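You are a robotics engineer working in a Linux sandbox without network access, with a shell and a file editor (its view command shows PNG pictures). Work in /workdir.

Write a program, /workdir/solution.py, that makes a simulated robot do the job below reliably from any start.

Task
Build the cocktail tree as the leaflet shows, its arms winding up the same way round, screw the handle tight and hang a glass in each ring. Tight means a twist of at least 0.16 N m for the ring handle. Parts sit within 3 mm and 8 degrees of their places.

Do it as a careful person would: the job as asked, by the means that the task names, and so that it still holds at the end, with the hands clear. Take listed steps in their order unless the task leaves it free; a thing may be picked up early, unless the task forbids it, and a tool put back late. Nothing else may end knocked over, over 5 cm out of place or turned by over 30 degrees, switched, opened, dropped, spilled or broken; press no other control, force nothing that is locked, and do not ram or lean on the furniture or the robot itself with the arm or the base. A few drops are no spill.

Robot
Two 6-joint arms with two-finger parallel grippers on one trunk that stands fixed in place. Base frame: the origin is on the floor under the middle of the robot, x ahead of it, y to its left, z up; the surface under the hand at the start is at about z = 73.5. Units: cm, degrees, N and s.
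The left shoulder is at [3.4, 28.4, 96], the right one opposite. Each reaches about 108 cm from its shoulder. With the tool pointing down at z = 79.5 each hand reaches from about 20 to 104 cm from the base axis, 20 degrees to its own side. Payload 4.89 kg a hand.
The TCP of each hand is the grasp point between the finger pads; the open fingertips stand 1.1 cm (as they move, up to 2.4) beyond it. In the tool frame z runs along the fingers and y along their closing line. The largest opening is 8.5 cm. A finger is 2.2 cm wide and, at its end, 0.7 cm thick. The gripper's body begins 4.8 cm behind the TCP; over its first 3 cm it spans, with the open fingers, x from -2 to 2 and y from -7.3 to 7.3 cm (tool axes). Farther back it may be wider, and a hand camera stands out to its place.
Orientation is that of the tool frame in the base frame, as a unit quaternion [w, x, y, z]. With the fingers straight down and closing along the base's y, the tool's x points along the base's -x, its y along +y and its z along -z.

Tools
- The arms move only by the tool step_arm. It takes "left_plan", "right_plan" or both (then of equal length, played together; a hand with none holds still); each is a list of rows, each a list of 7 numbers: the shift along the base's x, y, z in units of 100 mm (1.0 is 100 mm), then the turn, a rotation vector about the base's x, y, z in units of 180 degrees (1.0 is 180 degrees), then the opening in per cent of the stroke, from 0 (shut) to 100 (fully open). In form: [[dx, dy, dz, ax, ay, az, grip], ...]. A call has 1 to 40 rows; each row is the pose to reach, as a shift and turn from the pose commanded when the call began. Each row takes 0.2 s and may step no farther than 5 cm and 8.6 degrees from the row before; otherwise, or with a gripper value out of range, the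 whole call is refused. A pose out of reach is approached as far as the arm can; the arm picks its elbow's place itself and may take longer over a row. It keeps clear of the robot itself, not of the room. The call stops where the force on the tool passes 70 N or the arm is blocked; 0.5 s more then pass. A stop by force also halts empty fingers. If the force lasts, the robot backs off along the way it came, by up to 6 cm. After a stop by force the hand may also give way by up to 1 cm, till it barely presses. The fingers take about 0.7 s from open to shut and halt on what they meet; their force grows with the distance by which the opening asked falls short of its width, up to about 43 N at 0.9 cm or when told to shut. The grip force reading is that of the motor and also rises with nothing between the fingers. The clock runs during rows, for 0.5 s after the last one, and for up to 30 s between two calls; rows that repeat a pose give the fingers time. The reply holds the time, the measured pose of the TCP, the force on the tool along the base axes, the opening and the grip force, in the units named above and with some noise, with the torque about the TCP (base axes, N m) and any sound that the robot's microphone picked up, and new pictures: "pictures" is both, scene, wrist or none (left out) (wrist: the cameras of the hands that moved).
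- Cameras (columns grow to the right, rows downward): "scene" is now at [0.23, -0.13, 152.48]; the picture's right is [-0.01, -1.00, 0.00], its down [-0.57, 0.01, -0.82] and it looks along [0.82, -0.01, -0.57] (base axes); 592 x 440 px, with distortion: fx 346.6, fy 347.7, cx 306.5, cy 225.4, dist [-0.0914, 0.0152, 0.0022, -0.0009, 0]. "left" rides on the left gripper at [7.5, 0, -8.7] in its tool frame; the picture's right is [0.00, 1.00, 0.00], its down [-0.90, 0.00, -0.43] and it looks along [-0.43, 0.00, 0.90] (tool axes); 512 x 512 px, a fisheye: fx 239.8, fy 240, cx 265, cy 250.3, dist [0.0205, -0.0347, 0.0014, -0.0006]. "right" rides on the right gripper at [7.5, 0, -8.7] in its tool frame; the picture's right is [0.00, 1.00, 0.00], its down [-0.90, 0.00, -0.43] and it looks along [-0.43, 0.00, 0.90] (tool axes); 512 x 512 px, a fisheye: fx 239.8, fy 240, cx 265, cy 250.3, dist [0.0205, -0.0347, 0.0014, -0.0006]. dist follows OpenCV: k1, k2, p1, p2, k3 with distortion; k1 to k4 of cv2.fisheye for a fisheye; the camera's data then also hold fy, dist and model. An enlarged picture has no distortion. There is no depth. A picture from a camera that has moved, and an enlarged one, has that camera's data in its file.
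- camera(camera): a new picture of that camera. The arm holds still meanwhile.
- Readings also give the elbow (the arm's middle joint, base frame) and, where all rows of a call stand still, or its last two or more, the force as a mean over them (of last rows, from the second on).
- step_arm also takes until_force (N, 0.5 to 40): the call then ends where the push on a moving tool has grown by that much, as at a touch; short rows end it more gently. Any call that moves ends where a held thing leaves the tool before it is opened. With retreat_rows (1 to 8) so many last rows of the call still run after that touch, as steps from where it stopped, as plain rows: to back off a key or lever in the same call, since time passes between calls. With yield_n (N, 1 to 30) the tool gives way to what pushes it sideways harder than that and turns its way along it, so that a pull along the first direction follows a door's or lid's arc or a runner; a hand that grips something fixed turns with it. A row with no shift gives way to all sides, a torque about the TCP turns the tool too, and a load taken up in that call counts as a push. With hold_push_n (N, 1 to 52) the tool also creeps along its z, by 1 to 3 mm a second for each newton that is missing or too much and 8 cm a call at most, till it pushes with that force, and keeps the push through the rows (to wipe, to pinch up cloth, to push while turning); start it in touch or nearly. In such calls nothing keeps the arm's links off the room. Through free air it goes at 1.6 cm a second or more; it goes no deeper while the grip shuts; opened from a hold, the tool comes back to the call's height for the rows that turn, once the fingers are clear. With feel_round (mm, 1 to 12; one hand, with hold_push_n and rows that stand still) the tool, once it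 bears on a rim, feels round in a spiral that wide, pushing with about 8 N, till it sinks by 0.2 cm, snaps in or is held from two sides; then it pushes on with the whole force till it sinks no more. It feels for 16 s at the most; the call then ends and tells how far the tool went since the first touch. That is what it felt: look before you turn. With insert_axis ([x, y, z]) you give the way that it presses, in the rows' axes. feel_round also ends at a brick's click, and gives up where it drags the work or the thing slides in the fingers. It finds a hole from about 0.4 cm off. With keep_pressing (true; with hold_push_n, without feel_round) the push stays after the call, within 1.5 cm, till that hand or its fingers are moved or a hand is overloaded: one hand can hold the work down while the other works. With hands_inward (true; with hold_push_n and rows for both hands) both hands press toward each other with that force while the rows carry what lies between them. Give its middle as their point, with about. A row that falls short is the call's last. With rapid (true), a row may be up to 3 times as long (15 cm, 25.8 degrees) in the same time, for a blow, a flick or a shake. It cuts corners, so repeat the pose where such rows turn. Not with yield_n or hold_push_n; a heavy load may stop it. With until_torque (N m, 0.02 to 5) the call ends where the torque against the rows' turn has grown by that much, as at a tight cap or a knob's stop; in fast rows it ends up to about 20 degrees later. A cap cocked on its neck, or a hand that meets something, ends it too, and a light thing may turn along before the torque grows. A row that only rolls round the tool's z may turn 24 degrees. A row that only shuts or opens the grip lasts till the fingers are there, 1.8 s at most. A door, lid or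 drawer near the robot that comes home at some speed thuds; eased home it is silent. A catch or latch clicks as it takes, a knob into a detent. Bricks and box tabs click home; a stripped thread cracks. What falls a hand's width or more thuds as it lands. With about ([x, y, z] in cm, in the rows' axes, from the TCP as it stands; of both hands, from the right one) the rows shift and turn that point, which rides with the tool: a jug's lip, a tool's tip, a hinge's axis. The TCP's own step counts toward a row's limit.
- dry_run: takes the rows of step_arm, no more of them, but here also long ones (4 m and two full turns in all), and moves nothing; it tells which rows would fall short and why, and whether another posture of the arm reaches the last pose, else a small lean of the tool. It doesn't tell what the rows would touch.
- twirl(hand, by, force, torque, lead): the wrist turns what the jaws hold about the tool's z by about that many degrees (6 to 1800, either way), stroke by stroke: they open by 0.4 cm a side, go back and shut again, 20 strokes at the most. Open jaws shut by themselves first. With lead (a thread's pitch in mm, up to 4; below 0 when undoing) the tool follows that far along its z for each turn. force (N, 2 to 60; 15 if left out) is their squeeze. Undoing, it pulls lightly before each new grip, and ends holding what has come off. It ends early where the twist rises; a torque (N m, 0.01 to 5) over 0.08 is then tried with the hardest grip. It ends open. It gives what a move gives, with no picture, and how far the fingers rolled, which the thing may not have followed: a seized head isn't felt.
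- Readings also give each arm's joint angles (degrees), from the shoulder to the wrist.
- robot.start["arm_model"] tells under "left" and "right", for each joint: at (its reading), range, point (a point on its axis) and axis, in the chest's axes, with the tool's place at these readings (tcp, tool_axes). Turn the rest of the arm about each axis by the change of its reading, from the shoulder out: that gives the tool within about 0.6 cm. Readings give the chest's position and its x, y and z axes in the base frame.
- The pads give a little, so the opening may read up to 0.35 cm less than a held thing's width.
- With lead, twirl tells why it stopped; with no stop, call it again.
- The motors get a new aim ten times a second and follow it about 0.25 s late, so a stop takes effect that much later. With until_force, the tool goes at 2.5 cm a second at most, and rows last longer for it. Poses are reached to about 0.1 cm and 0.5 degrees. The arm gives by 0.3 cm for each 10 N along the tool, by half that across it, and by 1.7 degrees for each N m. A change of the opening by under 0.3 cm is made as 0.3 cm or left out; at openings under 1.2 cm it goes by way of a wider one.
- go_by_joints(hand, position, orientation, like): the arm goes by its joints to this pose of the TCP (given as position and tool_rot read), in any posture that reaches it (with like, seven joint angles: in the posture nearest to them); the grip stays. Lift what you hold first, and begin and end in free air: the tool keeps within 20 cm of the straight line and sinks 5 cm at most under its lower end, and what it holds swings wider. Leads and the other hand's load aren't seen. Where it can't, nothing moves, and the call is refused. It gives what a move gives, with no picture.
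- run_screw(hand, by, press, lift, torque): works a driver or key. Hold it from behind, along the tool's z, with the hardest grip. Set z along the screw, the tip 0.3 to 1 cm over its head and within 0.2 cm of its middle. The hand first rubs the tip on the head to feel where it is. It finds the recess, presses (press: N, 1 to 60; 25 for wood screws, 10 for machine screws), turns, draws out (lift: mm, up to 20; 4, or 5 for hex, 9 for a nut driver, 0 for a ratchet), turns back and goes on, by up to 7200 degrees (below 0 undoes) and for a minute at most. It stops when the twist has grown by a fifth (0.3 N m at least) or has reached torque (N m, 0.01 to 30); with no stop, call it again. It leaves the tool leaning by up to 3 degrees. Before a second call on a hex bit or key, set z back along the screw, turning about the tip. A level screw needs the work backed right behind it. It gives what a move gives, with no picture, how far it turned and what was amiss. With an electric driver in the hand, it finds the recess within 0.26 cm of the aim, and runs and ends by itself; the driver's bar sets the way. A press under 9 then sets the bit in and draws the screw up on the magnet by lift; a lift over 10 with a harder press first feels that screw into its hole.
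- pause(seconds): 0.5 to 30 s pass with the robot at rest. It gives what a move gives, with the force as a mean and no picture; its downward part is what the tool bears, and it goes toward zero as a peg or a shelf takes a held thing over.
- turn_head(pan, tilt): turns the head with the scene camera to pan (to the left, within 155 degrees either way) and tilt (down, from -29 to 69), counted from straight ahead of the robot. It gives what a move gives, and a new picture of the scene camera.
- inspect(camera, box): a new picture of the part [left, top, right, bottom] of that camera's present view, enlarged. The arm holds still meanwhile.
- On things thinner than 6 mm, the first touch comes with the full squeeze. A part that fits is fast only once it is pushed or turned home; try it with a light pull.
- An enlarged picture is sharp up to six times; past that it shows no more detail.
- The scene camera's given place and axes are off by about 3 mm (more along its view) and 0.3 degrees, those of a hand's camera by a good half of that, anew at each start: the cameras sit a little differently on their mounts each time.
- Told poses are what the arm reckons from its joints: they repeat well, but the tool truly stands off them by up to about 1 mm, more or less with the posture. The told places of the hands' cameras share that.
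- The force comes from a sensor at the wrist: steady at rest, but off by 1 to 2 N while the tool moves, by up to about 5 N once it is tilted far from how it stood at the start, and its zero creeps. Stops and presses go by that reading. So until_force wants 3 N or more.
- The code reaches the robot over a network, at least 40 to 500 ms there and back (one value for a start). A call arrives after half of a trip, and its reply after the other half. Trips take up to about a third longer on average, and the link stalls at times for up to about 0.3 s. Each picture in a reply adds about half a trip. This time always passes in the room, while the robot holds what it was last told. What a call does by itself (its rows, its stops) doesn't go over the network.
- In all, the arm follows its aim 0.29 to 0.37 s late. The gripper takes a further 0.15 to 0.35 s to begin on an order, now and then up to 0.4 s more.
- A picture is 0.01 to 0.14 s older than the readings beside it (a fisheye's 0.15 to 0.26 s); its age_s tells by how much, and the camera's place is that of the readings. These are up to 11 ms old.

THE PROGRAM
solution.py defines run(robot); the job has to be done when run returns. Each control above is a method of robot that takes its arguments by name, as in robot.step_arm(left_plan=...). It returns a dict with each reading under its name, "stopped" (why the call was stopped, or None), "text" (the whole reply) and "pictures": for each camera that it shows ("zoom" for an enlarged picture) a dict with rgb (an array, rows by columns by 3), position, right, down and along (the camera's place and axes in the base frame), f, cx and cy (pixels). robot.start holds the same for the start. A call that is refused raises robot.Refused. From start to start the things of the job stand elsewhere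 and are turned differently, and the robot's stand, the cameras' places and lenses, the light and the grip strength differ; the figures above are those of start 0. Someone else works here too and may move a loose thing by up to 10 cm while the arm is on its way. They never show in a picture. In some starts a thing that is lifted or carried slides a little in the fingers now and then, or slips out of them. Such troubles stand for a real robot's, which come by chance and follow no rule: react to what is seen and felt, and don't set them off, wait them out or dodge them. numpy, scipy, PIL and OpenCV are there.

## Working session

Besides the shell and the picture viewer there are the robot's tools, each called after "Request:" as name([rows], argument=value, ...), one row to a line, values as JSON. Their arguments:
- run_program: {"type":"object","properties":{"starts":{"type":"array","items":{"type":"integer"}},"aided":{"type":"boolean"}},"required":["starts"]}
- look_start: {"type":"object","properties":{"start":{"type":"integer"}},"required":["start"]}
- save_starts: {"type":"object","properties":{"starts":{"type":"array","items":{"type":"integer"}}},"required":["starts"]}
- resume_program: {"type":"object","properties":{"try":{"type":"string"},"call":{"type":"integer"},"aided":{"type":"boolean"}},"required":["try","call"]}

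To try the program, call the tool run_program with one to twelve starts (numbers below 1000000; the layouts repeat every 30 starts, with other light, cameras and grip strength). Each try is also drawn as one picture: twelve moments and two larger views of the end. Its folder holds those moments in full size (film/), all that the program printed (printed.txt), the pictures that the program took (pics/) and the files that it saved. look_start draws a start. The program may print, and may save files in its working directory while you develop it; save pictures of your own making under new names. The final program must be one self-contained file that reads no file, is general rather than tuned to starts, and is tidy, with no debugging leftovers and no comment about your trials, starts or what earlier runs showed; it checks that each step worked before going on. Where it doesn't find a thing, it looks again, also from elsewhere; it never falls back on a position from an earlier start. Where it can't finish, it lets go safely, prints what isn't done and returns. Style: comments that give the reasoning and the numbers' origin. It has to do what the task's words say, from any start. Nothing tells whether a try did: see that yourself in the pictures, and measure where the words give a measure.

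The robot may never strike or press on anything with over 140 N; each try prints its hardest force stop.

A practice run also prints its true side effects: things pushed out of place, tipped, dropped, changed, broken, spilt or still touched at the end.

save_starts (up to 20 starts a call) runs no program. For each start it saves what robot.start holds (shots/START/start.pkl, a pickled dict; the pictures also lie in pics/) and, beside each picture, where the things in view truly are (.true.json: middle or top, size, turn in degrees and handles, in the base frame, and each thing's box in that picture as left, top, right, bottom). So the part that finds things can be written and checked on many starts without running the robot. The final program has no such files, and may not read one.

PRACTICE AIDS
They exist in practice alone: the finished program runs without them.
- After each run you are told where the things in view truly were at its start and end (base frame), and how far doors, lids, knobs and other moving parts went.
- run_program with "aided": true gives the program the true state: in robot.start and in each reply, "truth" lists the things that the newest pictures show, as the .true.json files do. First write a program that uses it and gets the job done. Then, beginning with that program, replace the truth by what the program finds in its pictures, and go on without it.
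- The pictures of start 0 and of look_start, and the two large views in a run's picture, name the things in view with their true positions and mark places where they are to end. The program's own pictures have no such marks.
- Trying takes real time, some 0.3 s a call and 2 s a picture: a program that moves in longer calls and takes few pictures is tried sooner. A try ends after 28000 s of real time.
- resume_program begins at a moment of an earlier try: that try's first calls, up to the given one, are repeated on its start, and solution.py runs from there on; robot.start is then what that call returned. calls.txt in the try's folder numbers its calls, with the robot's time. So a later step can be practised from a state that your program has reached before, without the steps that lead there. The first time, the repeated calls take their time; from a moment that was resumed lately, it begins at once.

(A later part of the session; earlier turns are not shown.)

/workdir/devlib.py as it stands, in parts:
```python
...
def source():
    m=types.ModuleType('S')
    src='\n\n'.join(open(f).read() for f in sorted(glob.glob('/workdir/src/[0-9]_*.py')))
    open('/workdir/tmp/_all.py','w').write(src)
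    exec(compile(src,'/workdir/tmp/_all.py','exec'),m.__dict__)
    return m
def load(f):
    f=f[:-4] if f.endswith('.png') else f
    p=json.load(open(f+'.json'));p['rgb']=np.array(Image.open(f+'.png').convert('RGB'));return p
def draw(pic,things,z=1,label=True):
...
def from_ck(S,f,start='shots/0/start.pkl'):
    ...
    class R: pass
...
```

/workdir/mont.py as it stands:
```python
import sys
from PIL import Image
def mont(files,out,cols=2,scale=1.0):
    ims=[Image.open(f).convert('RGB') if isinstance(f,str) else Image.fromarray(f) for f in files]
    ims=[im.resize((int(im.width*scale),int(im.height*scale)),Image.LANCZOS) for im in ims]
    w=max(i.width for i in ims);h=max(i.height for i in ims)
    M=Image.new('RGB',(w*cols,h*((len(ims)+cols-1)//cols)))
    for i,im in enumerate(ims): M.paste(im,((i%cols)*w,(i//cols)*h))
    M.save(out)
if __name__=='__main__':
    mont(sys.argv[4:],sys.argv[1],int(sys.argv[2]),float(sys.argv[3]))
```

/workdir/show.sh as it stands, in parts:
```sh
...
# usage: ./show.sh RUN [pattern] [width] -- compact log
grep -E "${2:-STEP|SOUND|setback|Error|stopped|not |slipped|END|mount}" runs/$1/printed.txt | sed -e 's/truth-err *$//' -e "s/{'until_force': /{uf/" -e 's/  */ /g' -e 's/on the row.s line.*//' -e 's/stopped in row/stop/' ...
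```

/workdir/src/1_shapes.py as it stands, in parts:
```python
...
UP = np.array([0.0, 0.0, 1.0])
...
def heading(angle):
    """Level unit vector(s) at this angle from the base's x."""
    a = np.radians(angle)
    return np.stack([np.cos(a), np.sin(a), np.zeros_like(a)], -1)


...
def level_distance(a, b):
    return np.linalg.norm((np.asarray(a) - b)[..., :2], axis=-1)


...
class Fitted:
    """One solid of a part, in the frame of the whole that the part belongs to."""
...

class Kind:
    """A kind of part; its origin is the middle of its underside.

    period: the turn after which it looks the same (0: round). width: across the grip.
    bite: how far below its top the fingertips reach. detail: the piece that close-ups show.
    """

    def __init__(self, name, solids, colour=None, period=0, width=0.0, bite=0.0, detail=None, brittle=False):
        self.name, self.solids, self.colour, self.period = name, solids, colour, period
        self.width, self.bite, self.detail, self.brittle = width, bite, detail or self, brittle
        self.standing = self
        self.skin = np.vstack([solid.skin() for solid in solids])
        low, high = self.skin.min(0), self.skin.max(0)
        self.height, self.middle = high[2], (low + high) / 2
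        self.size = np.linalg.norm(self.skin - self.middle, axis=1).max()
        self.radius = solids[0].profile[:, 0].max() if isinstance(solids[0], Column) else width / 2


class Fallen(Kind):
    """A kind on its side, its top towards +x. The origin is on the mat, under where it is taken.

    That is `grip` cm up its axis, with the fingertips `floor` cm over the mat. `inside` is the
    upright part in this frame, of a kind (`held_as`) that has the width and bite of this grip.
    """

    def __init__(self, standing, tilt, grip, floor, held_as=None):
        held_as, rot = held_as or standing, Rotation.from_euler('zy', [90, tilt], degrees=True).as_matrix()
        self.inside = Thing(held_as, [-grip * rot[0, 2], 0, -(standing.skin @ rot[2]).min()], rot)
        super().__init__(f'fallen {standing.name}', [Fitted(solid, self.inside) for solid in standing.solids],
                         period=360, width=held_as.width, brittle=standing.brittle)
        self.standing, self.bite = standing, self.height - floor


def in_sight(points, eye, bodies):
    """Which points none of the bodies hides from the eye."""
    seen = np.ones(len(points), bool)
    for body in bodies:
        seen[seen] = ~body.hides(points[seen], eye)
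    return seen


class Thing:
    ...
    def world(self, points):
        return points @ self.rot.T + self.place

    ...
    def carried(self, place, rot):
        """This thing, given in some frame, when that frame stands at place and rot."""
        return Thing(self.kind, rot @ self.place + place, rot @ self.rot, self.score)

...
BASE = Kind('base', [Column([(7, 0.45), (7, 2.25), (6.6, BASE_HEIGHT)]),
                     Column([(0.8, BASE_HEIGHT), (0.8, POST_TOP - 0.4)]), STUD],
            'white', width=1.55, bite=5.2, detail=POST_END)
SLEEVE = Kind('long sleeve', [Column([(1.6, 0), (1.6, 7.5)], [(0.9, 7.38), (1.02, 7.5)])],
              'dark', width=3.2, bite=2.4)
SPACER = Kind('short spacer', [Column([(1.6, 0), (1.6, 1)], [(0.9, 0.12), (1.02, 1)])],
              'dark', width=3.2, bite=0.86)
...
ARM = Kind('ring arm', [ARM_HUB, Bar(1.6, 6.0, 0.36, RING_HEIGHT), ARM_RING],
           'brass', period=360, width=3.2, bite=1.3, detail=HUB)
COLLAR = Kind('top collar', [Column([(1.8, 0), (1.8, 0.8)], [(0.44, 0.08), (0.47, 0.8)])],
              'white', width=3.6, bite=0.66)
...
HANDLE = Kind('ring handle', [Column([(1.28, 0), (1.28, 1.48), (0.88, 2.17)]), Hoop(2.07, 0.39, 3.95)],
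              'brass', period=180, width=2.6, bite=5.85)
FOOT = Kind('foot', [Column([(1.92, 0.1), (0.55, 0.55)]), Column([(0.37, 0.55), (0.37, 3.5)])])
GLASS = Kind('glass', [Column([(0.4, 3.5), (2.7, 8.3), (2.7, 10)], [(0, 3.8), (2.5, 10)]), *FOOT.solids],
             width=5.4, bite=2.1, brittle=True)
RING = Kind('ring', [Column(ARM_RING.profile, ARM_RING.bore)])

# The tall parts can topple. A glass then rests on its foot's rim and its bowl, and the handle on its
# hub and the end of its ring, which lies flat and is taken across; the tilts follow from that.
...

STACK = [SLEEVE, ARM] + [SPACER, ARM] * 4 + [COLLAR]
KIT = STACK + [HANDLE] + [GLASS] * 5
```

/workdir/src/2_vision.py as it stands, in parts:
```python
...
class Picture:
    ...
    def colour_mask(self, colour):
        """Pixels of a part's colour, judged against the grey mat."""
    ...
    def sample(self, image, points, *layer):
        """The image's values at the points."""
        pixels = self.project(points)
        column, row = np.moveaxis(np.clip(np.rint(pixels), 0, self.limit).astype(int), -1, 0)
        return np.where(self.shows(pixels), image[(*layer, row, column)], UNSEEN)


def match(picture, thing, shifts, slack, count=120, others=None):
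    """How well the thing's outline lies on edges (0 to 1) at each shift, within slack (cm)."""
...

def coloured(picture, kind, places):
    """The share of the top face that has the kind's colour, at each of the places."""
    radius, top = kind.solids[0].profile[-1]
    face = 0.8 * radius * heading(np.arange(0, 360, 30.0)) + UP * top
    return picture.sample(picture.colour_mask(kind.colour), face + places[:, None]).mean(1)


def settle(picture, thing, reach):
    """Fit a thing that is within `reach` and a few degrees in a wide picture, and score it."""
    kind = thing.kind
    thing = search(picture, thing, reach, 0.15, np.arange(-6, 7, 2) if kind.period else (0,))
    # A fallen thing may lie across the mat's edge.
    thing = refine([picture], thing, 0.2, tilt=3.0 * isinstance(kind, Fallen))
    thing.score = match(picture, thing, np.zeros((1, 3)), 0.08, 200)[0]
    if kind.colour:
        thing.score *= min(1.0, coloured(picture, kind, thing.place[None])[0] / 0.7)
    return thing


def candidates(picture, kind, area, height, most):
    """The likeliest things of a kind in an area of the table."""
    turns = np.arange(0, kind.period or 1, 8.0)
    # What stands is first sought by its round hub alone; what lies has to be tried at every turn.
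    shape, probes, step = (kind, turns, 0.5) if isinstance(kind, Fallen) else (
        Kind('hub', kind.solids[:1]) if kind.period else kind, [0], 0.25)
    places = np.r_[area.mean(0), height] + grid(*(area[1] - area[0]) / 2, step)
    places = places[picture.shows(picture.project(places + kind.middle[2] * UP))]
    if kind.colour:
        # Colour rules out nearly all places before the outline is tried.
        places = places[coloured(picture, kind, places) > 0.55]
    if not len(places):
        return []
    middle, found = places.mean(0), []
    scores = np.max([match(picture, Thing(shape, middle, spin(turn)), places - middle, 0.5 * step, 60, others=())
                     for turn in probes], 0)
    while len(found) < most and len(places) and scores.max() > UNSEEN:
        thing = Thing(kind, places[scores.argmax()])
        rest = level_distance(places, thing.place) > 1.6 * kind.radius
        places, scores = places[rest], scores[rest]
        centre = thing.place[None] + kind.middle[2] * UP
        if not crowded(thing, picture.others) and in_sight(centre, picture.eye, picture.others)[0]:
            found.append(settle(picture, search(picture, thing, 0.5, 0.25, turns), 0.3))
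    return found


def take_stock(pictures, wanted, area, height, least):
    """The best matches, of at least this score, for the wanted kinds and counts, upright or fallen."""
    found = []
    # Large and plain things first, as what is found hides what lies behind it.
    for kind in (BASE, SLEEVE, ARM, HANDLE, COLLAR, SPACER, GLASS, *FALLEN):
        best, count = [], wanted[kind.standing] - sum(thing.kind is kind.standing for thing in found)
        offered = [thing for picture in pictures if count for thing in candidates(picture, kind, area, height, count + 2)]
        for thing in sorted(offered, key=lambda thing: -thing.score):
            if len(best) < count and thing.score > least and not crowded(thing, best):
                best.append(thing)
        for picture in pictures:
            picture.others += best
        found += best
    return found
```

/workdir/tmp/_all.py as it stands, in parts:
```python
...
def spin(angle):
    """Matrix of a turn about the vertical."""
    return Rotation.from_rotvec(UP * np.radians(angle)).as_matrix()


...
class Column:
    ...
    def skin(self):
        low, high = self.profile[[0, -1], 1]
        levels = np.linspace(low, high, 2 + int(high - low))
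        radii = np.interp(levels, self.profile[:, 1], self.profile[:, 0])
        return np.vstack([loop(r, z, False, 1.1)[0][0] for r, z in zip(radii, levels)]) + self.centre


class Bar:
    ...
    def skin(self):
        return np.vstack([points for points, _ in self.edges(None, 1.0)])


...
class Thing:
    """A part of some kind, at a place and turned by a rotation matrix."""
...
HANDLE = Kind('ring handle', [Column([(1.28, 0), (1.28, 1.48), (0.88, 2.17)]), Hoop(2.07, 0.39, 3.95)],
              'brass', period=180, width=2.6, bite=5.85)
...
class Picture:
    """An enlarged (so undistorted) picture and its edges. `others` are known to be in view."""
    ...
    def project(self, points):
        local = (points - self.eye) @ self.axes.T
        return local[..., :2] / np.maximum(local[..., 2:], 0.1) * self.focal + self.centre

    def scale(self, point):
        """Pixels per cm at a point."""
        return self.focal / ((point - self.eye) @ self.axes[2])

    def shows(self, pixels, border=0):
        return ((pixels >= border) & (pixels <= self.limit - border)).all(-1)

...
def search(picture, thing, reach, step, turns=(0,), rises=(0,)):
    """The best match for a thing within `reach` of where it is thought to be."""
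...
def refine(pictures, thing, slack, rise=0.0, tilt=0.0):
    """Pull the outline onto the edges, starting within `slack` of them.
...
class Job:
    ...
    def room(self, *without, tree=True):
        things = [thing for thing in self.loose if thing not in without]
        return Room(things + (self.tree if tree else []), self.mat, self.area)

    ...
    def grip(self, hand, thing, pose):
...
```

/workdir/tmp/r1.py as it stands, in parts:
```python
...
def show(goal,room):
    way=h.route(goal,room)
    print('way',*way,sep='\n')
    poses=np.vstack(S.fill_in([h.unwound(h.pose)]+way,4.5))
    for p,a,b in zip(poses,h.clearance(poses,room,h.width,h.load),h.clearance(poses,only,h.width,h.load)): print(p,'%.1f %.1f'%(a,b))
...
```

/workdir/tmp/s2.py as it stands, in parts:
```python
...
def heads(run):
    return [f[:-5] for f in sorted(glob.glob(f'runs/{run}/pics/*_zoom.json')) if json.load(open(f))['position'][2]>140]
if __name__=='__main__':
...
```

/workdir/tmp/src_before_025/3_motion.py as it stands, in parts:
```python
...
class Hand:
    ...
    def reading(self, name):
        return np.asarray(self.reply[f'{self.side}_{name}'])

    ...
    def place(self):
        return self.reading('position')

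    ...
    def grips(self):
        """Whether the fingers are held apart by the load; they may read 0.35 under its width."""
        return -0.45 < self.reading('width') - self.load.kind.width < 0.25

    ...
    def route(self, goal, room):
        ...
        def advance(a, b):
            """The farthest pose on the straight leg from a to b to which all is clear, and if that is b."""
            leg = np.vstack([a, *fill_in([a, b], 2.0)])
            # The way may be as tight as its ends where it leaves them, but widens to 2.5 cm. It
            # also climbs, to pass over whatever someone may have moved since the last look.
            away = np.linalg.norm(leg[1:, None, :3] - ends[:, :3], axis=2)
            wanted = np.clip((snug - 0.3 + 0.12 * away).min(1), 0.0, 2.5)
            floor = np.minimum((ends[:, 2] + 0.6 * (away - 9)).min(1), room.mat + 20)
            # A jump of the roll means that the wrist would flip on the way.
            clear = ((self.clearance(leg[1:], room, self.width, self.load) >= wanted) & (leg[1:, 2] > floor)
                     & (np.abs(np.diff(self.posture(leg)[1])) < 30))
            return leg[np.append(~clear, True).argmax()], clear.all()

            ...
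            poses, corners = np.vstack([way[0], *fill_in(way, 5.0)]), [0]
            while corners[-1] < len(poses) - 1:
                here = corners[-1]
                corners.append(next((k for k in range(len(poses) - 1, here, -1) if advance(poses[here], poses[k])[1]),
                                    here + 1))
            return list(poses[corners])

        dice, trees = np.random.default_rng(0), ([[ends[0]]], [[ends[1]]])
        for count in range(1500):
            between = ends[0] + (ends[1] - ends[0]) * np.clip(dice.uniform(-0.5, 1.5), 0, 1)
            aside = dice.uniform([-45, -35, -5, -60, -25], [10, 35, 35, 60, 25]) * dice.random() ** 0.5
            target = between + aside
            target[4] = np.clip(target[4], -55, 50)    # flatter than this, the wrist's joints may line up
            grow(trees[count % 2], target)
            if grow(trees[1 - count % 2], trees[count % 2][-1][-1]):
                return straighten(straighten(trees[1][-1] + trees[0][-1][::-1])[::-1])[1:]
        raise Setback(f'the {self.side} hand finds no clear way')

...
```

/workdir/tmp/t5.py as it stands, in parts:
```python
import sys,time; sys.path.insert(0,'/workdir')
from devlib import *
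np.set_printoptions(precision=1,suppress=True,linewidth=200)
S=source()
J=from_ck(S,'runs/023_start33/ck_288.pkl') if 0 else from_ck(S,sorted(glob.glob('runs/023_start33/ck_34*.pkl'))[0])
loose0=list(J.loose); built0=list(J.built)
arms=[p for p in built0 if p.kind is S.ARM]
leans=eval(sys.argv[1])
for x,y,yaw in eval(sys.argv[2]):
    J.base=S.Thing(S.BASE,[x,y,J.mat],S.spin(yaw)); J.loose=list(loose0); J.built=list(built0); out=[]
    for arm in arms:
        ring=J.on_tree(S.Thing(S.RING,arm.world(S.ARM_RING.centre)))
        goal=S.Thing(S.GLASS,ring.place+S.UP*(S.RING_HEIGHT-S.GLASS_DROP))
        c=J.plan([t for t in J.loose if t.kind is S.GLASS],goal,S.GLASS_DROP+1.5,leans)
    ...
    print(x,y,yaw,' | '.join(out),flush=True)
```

View /workdir/tmp/m.png

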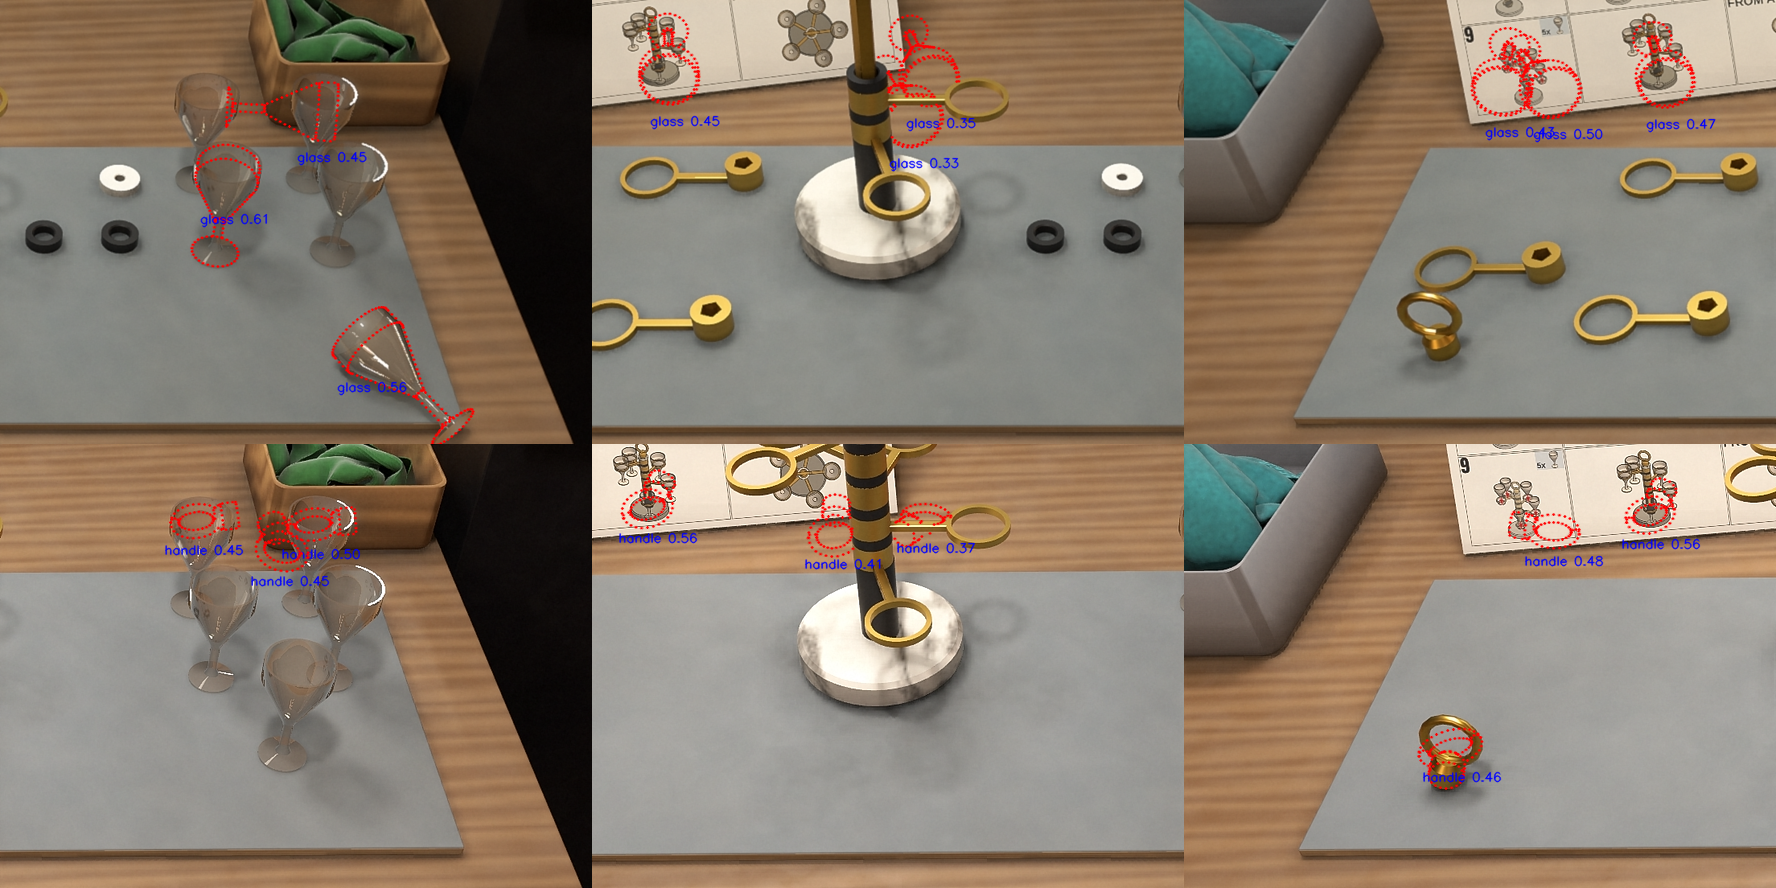

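```bash
cd /workdir && awk '/^STEP 16 /,0' runs/023_start34/printed.txt | sed -e 's/  */ /g' -e 's/truth-err *$//' -e 's/T\[[^]]*\]//' -e 's/e\[[^]]*\]//'| cut -c1-150 | head -34; ls runs/023_start34/ov_* | tail -6 | tr '\n' ' '; cat > tmp/crop.py <<'EOF'
import sys; sys.path.insert(0,'/workdir')
from devlib import *
from mont import mont
S=source()
run,pt,rad,lo,hi=sys.argv[1],np.array(eval(sys.argv[2])),float(sys.argv[3]),int(sys.argv[4]),int(sys.argv[5])
ims=[];eyes=[]
for f in sorted(glob.glob(f'runs/{run}/pics/*_zoom.json')):
    n=int(f.split('/')[-1][:3])
    if not lo<=n<=hi: continue
    pic=S.Picture(load(f[:-5]));u=pic.project(pt)
    if not pic.shows(u,10) or pic.scale(pt)<0: continue
    key=tuple(np.round(pic.eye))
    if key in eyes: continue
    eyes.append(key)
    r=rad*pic.scale(pt);M=np.array([[200/r,0,200-u[0]*200/r],[0,200/r,200-u[1]*200/r]])
    im=cv2.warpAffine(pic.rgb,M,(400,400),flags=cv2.INTER_CUBIC);cv2.putText(im,'%d %s'%(n,pic.eye.round()),(5,18),0,.5,(0,0,255),1);ims.append(im)
mont(ims[:8],'tmp/m.png',4)
EOF
python3 tmp/crop.py 023_start34 "(69.5,43.3,76.5)" 5 288 430
```

```text
STEP 16 start_handle [call 252, clock 587, real 798]
 c253 r [ 48. -56.02 104.01 0. 0. ] n23  F[-0.5 -0.5 0.2]  w5.80/0 
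 c256 STOCK 2.7s han(69.1,44.0|0.67) gla(91.3,-28.3|0.60) gla(72.4,-23.2|0.60) gla(81.5,-18.6|0.59) gla(91.2,-18.1|0.59) gla(81.7,-28.9|0.56)
 c257 l [69.15 44.03 85.66 91.05 0. ] n19  F[ 0.3 -0.5 0.4]  w4.84/0 
 c258 SEE ring handle [69.74 43.53 74.39] yaw 90.3 tilt 0.0 score 0.74 moved [ 0.59 -0.49 0. ] -0.8 
 c259 l [69.74 43.53 83.66 90.26 0. ] n1  F[-0.2 -0.6 0.5]  w4.84/0 
 c260 l [69.74 43.53 77.31 90.26 0. ] n8 {'until_force': 4.0}  F[ 0.2 -0.3 0.3]  w4.84/0 
 c261 l [69.74 43.53 77.31 90.26 0. ] n2  F[ 0.2 -0.3 0.2]  w2.59/42 
 c262 l [69.74 43.53 85.66 90.26 0. ] n4  F[-0.6 0. -0.7]  w0.00/32 stopped in row 4 (left hand): the held thing left the tool; the commanded pose is 
setback: the left hand was stopped: stopped in row 4 (left hand): the held thing left the tool; the commanded pose is now the measured one
 c263 l [69.7 43.54 85.62 90.49 -0.08] n2  F[-0.4 -0.1 -0.5]  w0.00/32 
the ring handle has slipped out of the fingers
 c264 l [69.7 43.54 85.62 90.49 -0.08] n2  F[-0.4 -0.2 -0.1]  w4.80/0 
 c265 l [69.69 43.55 95.97 90.49 -0.08] n5  F[-0.4 -0.3 -0.4]  w4.80/0 
 c266 l [ 48. 55.98 104.01 -0. 0. ] n16  F[ 0.4 -0.9 0.4]  w4.80/0 
 c267 SEE tree [84.7 10.5 74.39] yaw -162.3 score 0.69 was [84.57 10.23 74.39] -162.7 7.4s
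 c270 STOCK 2.7s han(67.9,43.7|0.55) gla(91.3,-28.3|0.60) gla(72.4,-23.2|0.60) gla(81.5,-18.6|0.60) gla(91.2,-18.1|0.58) gla(81.6,-28.8|0.55)
 c273 STOCK 2.8s han(67.7,43.6|0.54) gla(91.3,-28.3|0.60) gla(72.4,-23.2|0.60) gla(81.6,-18.6|0.58) gla(91.3,-18.1|0.57) gla(81.7,-28.9|0.56)
 c274 l [ 67.7 43.57 85.66 -146.78 0. ] n31  F[-0.2 -0.4 0.4]  w4.80/0 
 c275 SEE ring handle [68.92 43.67 74.39] yaw 28.0 tilt 0.0 score 0.24 moved [1.22 0.1 0. ] -5.2 
setback: the ring handle is not where it was
 c276 l [ 48. 55.98 104.01 -0. 0. ] n27  F[-0.3 -0.5 0.5]  w4.80/0 
 c277 SEE tree [84.71 10.5 74.39] yaw -162.3 score 0.69 was [84.57 10.23 74.39] -162.7 7.9s
 c280 STOCK 2.8s han(69.4,44.0|0.54) gla(72.4,-23.2|0.60) gla(91.3,-28.3|0.60) gla(81.6,-18.6|0.59) gla(91.2,-18.1|0.57) gla(81.7,-28.9|0.56)
 c281 l [ 69.85 30.68 112.39 0. 15. ] n11  F[-0.4 1.4 -0.3]  w4.80/0 
 c288 l [ 48. 55.98 104.01 -0. 0. ] n11  F[-0.2 -0.2 0.4]  w4.80/0 
 c289 r [ 69.85 -13.32 112.39 -0. 15. ] n14  F[-0.3 -0.5 0.8]  w5.80/0 
 c296 r [ 48. -56.02 104.01 0. 0. ] n14  F[-1.3 0.1 0.1]  w5.80/0 
 c296 STOCK 4.0s han(70.4,42.8|0.62)
 c299 STOCK 2.5s han(67.7,43.6|0.55) gla(91.3,-28.3|0.60) gla(72.4,-23.2|0.59) gla(81.6,-18.6|0.59) gla(91.3,-18.1|0.57) gla(81.7,-28.9|0.57)
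 c300 l [ 70.35 42.32 85.87 -91.83 -34. ] n20  F[ 0. -1.3 -0.2]  w4.80/0 
 c301 SEE ring handle [70.06 42.36 74.39] yaw 86.1 tilt 0.0 score 0.35 moved [-0.3 -0.41 -0. ] -2.0 
setback: the ring handle is not where it was
 c302 l [ 48. 55.98 104.01 -0. 0. ] n22  F[ 0.3 -0.5 0.1]  w4.80/0 
runs/023_start34/ov_303.jpg runs/023_start34/ov_327.jpg runs/023_start34/ov_329.jpg runs/023_start34/ov_353.jpg runs/023_start34/ov_355.jpg runs/023_start34/ov_379.jpg 
```

View /workdir/tmp/m.png

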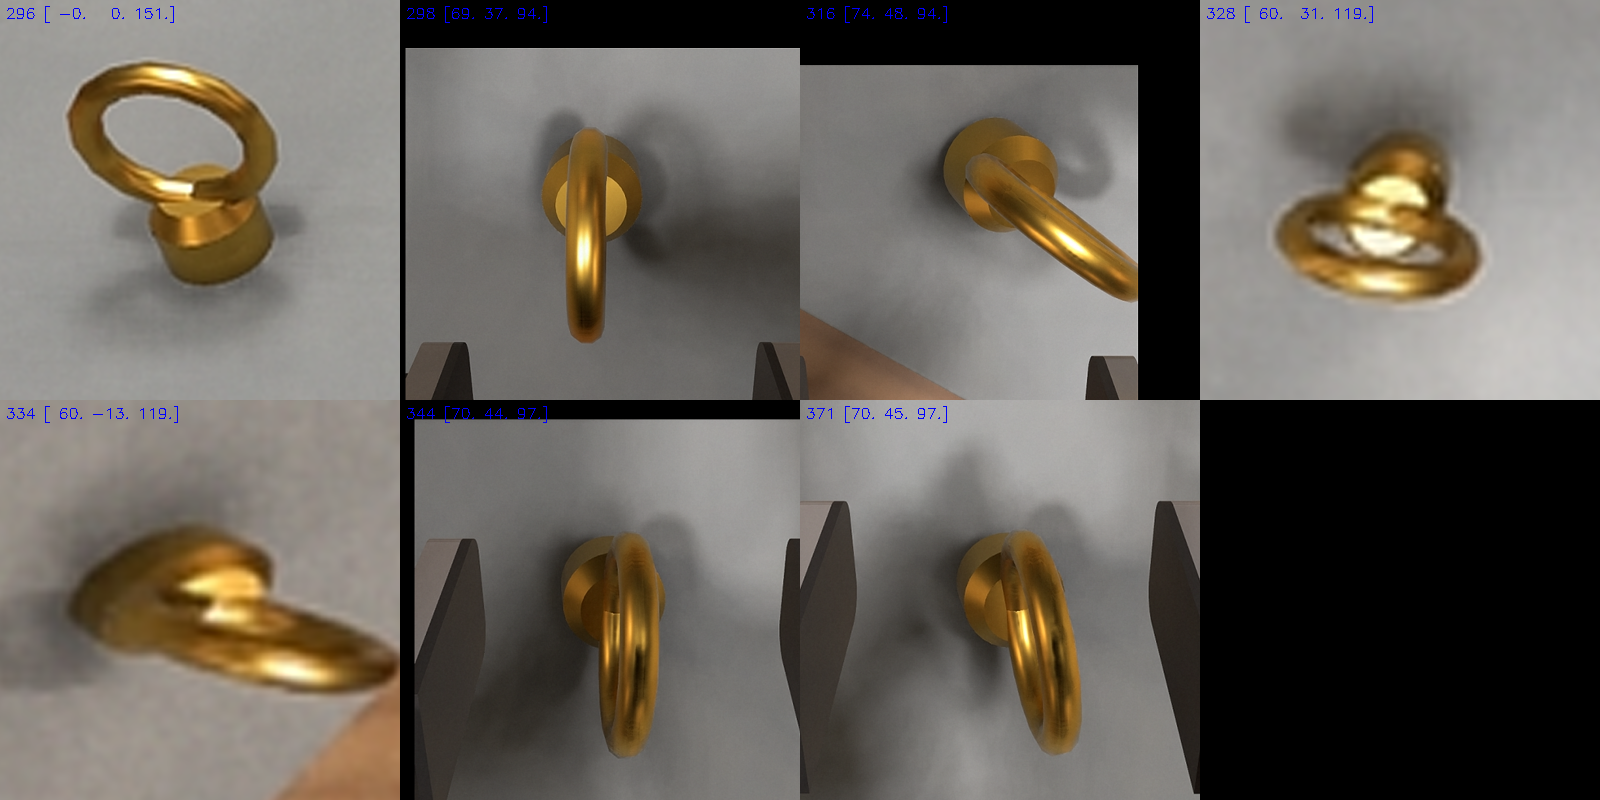

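```bash
cd /workdir && cat > tmp/f1.py <<'EOF'
import sys,time; sys.path.insert(0,'/workdir')
from devlib import *
from mont import mont
from scipy.spatial.transform import Rotation as R
np.set_printoptions(precision=2,suppress=True,linewidth=200)
S=source()
J=from_ck(S,'runs/023_start34/ck_252.pkl')
ims=[]
for n in (316,344,371,398):
    try: shot=load('runs/023_start34/pics/%d_zoom'%n)
    except Exception: continue
    pic=S.Picture(shot)
    best=None
    for tx in range(-30,31,6):
      for ty in range(-30,31,6):
        rot=R.from_rotvec(np.radians([tx,ty,0])).as_matrix()@S.spin(90)
        z=J.mat-(S.HANDLE.skin@rot[2]).min()
        t=S.search(pic,S.Thing(S.HANDLE,[70,43.3,z],rot),1.2,0.2,(0,))
        if best is None or t.score>best.score: best=t
    t=S.refine([pic],best,0.2,0.5,10); t=S.refine([pic],t,0.1,0.5,10)
    print(n,t.place,t.rot[:,2],'tilt %.1f yaw %.1f score %.2f lowest %.2f'%(t.tilt,t.yaw,t.score,t.skin[:,2].min()-J.mat))
    ims.append(draw(pic,[t]))
mont(ims,'tmp/m.png',4)
EOF
python3 tmp/f1.py; grep -n "SEE ring handle" runs/023_start34/printed.txt | cut -c1-120
```

```text
316 [69.75 43.74 74.94] [ 0.12 -0.32  0.94] tilt 20.2 yaw 83.5 score 0.89 lowest 0.13
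344 [69.71 43.76 74.98] [ 0.08 -0.34  0.94] tilt 20.3 yaw 86.8 score 0.63 lowest 0.16
371 [69.68 43.75 74.88] [ 0.12 -0.33  0.94] tilt 20.5 yaw 84.0 score 0.86 lowest 0.07
398 [69.71 43.78 74.91] [ 0.08 -0.34  0.94] tilt 20.7 yaw 88.0 score 0.55 lowest 0.08
245:  c258 SEE ring handle [69.74 43.53 74.39] yaw 90.3 tilt 0.0 score 0.74 moved [ 0.59 -0.49  0.  ] -0.8 truth-err 
260:  c275 SEE ring handle [68.92 43.67 74.39] yaw 28.0 tilt 0.0 score 0.24 moved [1.22 0.1  0.  ] -5.2 truth-err 
272:  c301 SEE ring handle [70.06 42.36 74.39] yaw 86.1 tilt 0.0 score 0.35 moved [-0.3  -0.41 -0.  ] -2.0 truth-err 
284:  c327 SEE ring handle [70.15 42.53 74.39] yaw 82.7 tilt 0.0 score 0.41 moved [ 0.42 -1.04  0.  ] 5.9 truth-err 
296:  c353 SEE ring handle [70.07 42.37 74.39] yaw 85.6 tilt 0.0 score 0.41 moved [-0.31 -0.3  -0.  ] -2.3 truth-err 
308:  c379 SEE ring handle [69.85 42.29 74.39] yaw 95.2 tilt 0.0 score 0.44 moved [-0.5  -0.51 -0.  ] 6.8 truth-err 
```

View /workdir/tmp/m.png

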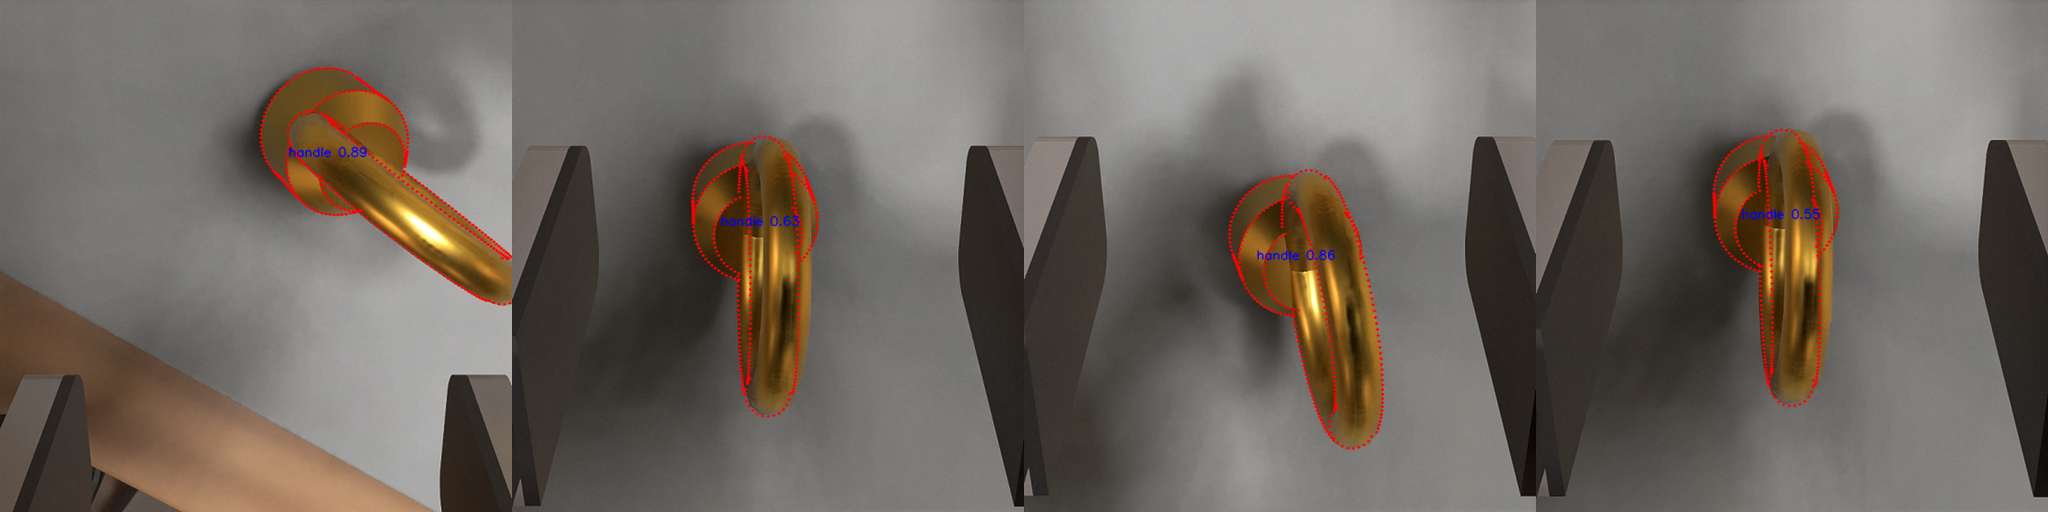

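```bash
cd /workdir
python3 - <<'EOF'
p='src/1_shapes.py'; s=open(p).read()
old=s[s.index('class Kind:'):s.index("def in_sight(")]
new='''class Kind:
    """A kind of part; its origin is the middle of its underside.

    period: the turn after which it looks the same (0: round). width: across the grip.
    bite: how far below its top the fingertips reach. detail: the piece that close-ups show.
    hold: for parts that can topple, where on its axis it is then taken and its least width there.
    """

    def __init__(self, name, solids, colour=None, period=0, width=0.0, bite=0.0, detail=None, hold=None):
        self.name, self.solids, self.colour, self.period = name, solids, colour, period
        self.width, self.least_width, self.bite, self.hold = width, width, bite, hold
        self.detail, self.standing = detail or self, self
        self.skin = np.vstack([solid.skin() for solid in solids])
        low, high = self.skin.min(0), self.skin.max(0)
        self.height, self.middle = high[2], (low + high) / 2
        self.size = np.linalg.norm(self.skin - self.middle, axis=1).max()
        if isinstance(solids[0], Column):
            self.radius, (rim, top) = solids[0].profile[:, 0].max(), solids[0].profile[-1]
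            self.face = 0.8 * rim * heading(np.arange(0, 360, 30.0)) + UP * top    # shows its colour


class Fallen(Kind):
    """A part that leans or lies with its top towards +x, rolled about its own axis.

    The origin is on the mat, under where it is taken. `inside` is the part proper in this frame.
    """

    def __init__(self, standing, tilt, roll=90.0):
        rot, (hold, least_width) = Rotation.from_euler('zy', [roll, tilt], degrees=True).as_matrix(), standing.hold
        outline, _ = Thing(standing, np.zeros(3), rot).outline(np.array([1000.0, 0, 0]), 0.2)
        width = 2 * np.abs(outline[:, 1]).max()
        # The fingertips reach 1 cm past the hold, or as near to the mat as they can.
        held = Kind(standing.name, standing.solids, width=width, bite=standing.height - hold + 1)
        self.inside = Thing(held, [-hold * rot[0, 2], 0, -outline[:, 2].min()], rot)
        super().__init__(f'fallen {standing.name}', [Fitted(solid, self.inside) for solid in standing.solids],
                         standing.colour, period=360, width=width)
        self.bite = self.height - max(self.inside.world(UP * hold)[2] - 1, 0.15)
        self.standing, self.radius, self.face = standing, standing.radius, self.inside.world(0.6 * standing.face)
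        self.least_width = held.least_width = least_width


'''
s=s.replace(old,new)
s=s.replace("""              'dark', width=3.2, bite=2.4)""","""              'dark', width=3.2, bite=2.4, hold=(6.2, 3.2))""")
s=s.replace("""              'brass', period=180, width=2.6, bite=5.85)""","""              'brass', period=180, width=2.6, bite=5.85, hold=(3.95, 0.78))""")
s=s.replace("width=5.4, bite=2.1, brittle=True)","width=5.4, bite=2.1, hold=(9.1, 5.4))")
old=s[s.index('# The tall parts can topple.'):s.index('STACK = [')]
s=s.replace(old,'''# A toppled glass rests on its foot's rim and its bowl, the handle on its hub and its ring.
FALLEN = [Fallen(SLEEVE, 90), Fallen(GLASS, 84.6), Fallen(HANDLE, 101)]

''')
open(p,'w').write(s)

p='src/2_vision.py'; s=open(p).read()
old=s[s.index('def coloured('):s.index('def candidates(')]
new='''def find_upset(picture, thing):
    """Search a close picture for a thing that may rest near its place in any way."""
    standing, tries = thing.kind.standing, []
    for tilt, roll in itertools.product(range(0, 109, 12), range(0, standing.period or 1, 30)):
        kind = Fallen(standing, tilt, roll)
        turns = np.linspace(0, 360, 1 + int(24 * np.sin(np.radians(tilt))), endpoint=False)
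        tries.append(search(picture, Thing(kind, [*thing.middle[:2], thing.place[2]]),
                            2.5 + level_distance(kind.middle, 0), 0.4, turns))
    fits = [refine([picture], refine([picture], seen, 0.3, 0.3, 8), 0.12, 0.3, 8)
            for seen in sorted(tries, key=lambda seen: -seen.score)[:6]]
    seen = max(fits, key=lambda seen: seen.score)
    part = seen.kind.inside.carried(seen.place, seen.rot)
    if part.tilt < 5:
        return Thing(standing, [*part.place[:2], thing.place[2]], spin(part.yaw), seen.score)
    roll, tilt, direction = Rotation.from_matrix(part.rot).as_euler('zyz', degrees=True)
    kind = Fallen(standing, tilt, roll)
    return Thing(kind, part.place - spin(direction) @ kind.inside.place, spin(direction), seen.score)


def coloured(picture, thing, shifts):
    """The share of the thing's face that has its colour, at each shift."""
    return picture.sample(picture.colour_mask(thing.kind.colour), thing.world(thing.kind.face) + shifts[:, None]).mean(1)


def settle(picture, thing, reach):
    """Fit a thing that is within `reach` and a few degrees in a wide picture, and score it."""
    kind, here = thing.kind, np.zeros((1, 3))
    thing = search(picture, thing, reach, 0.15, np.arange(-6, 7, 2) if kind.period else (0,))
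    thing = refine([picture], thing, 0.2)
    thing.score = match(picture, thing, here, 0.08, 200)[0]
    if kind.colour:
        thing.score *= min(1.0, coloured(picture, thing, here)[0] / 0.7)
    return thing


'''
s=s.replace(old,new)
old=s[s.index("    if kind.colour:\n        # Colour rules out"):s.index("    while len(found) < most")]
new='''    if kind.colour:
        # Colour rules out nearly all places before the outline is tried.
        shares = [coloured(picture, Thing(kind, np.zeros(3), spin(turn)), places) for turn in probes]
        places = places[np.max(shares, 0) > 0.55]
    if not len(places):
        return []
    middle, found = places.mean(0), []
    scores = np.max([match(picture, Thing(shape, middle, spin(turn)), places - middle, 0.5 * step, 60, others=())
                     for turn in probes], 0)
'''
s=s.replace(old,new)
s=s.replace("""    for kind in (BASE, SLEEVE, ARM, HANDLE, COLLAR, SPACER, GLASS, *FALLEN):
        best, count = [], wanted[kind.standing] - sum(thing.kind is kind.standing for thing in found)
""","""    for kind in (BASE, SLEEVE, ARM, HANDLE, COLLAR, SPACER, GLASS, *FALLEN):
        best, count = [], wanted[kind.standing] - sum(thing.kind.standing is kind.standing for thing in found)
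""")
open(p,'w').write(s)

p='src/3_motion.py'; s=open(p).read()
s=s.replace("""        return -0.45 < self.reading('width') - self.load.kind.width < 0.25""","""        return self.load.kind.least_width - 0.45 < self.reading('width') < self.load.kind.width + 0.25""")
s=s.replace("""            floor = np.minimum((ends[:, 2] + 0.6 * (away - 9)).min(1), room.mat + 20)
""","""            floor = np.minimum((ends[:, 2] + 0.8 * (away - leeway)).min(1), room.mat + 20)
""")
s=s.replace("""        for count in range(1500):
""","""        for count in range(1500):
            leeway = 4 + count / 50    # where it cannot climb at once, it may begin to later
""")
open(p,'w').write(s)
EOF
cat > tmp/f2.py <<'EOF'
import sys,time; sys.path.insert(0,'/workdir')
from devlib import *
from mont import mont
np.set_printoptions(precision=2,suppress=True,linewidth=200)
S=source()
for k in S.FALLEN: print(k.name,'w %.2f bite %.2f h %.2f'%(k.width,k.bite,k.height),k.inside.place)
J=from_ck(S,'runs/023_start34/ck_252.pkl')
ims=[]
for n,pl in ((316,[67.7,43.6]),(344,[70.4,42.8]),(398,[70.4,42.8]),(328,[70.4,42.8])):
    pic=S.Picture(load('runs/023_start34/pics/%d_zoom'%n));t0=time.time()
    t=S.find_upset(pic,S.Thing(S.HANDLE,pl+[J.mat]))
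    i=getattr(t.kind,'inside',t)
    print(n,t.kind.name,t.place,'dir %.1f tilt %.1f w %.2f score %.2f %.0fs'%(t.yaw,i.tilt,t.kind.width,t.score,time.time()-t0))
    ims.append(draw(pic,[t]))
mont(ims,'tmp/m.png',4)
EOF
python3 tmp/f2.py
```

```text
fallen long sleeve w 3.20 bite 2.58 h 3.17 [-6.2  0.   1.6]
fallen glass w 5.40 bite 3.76 h 5.52 [-9.06  0.    1.91]
fallen ring handle w 4.92 bite 2.65 h 2.80 [-3.88  0.    1.54]
316 fallen ring handle [70.23 42.46 74.47] dir -69.0 tilt 20.2 w 2.60 score 0.90 5s
344 fallen ring handle [70.12 42.44 74.48] dir -71.1 tilt 20.6 w 2.56 score 0.91 5s
398 fallen ring handle [70.13 42.46 74.47] dir -71.0 tilt 20.6 w 2.56 score 0.90 5s
328 fallen ring handle [70.04 42.44 74.08] dir -71.0 tilt 19.9 w 2.58 score 0.88 4s
```

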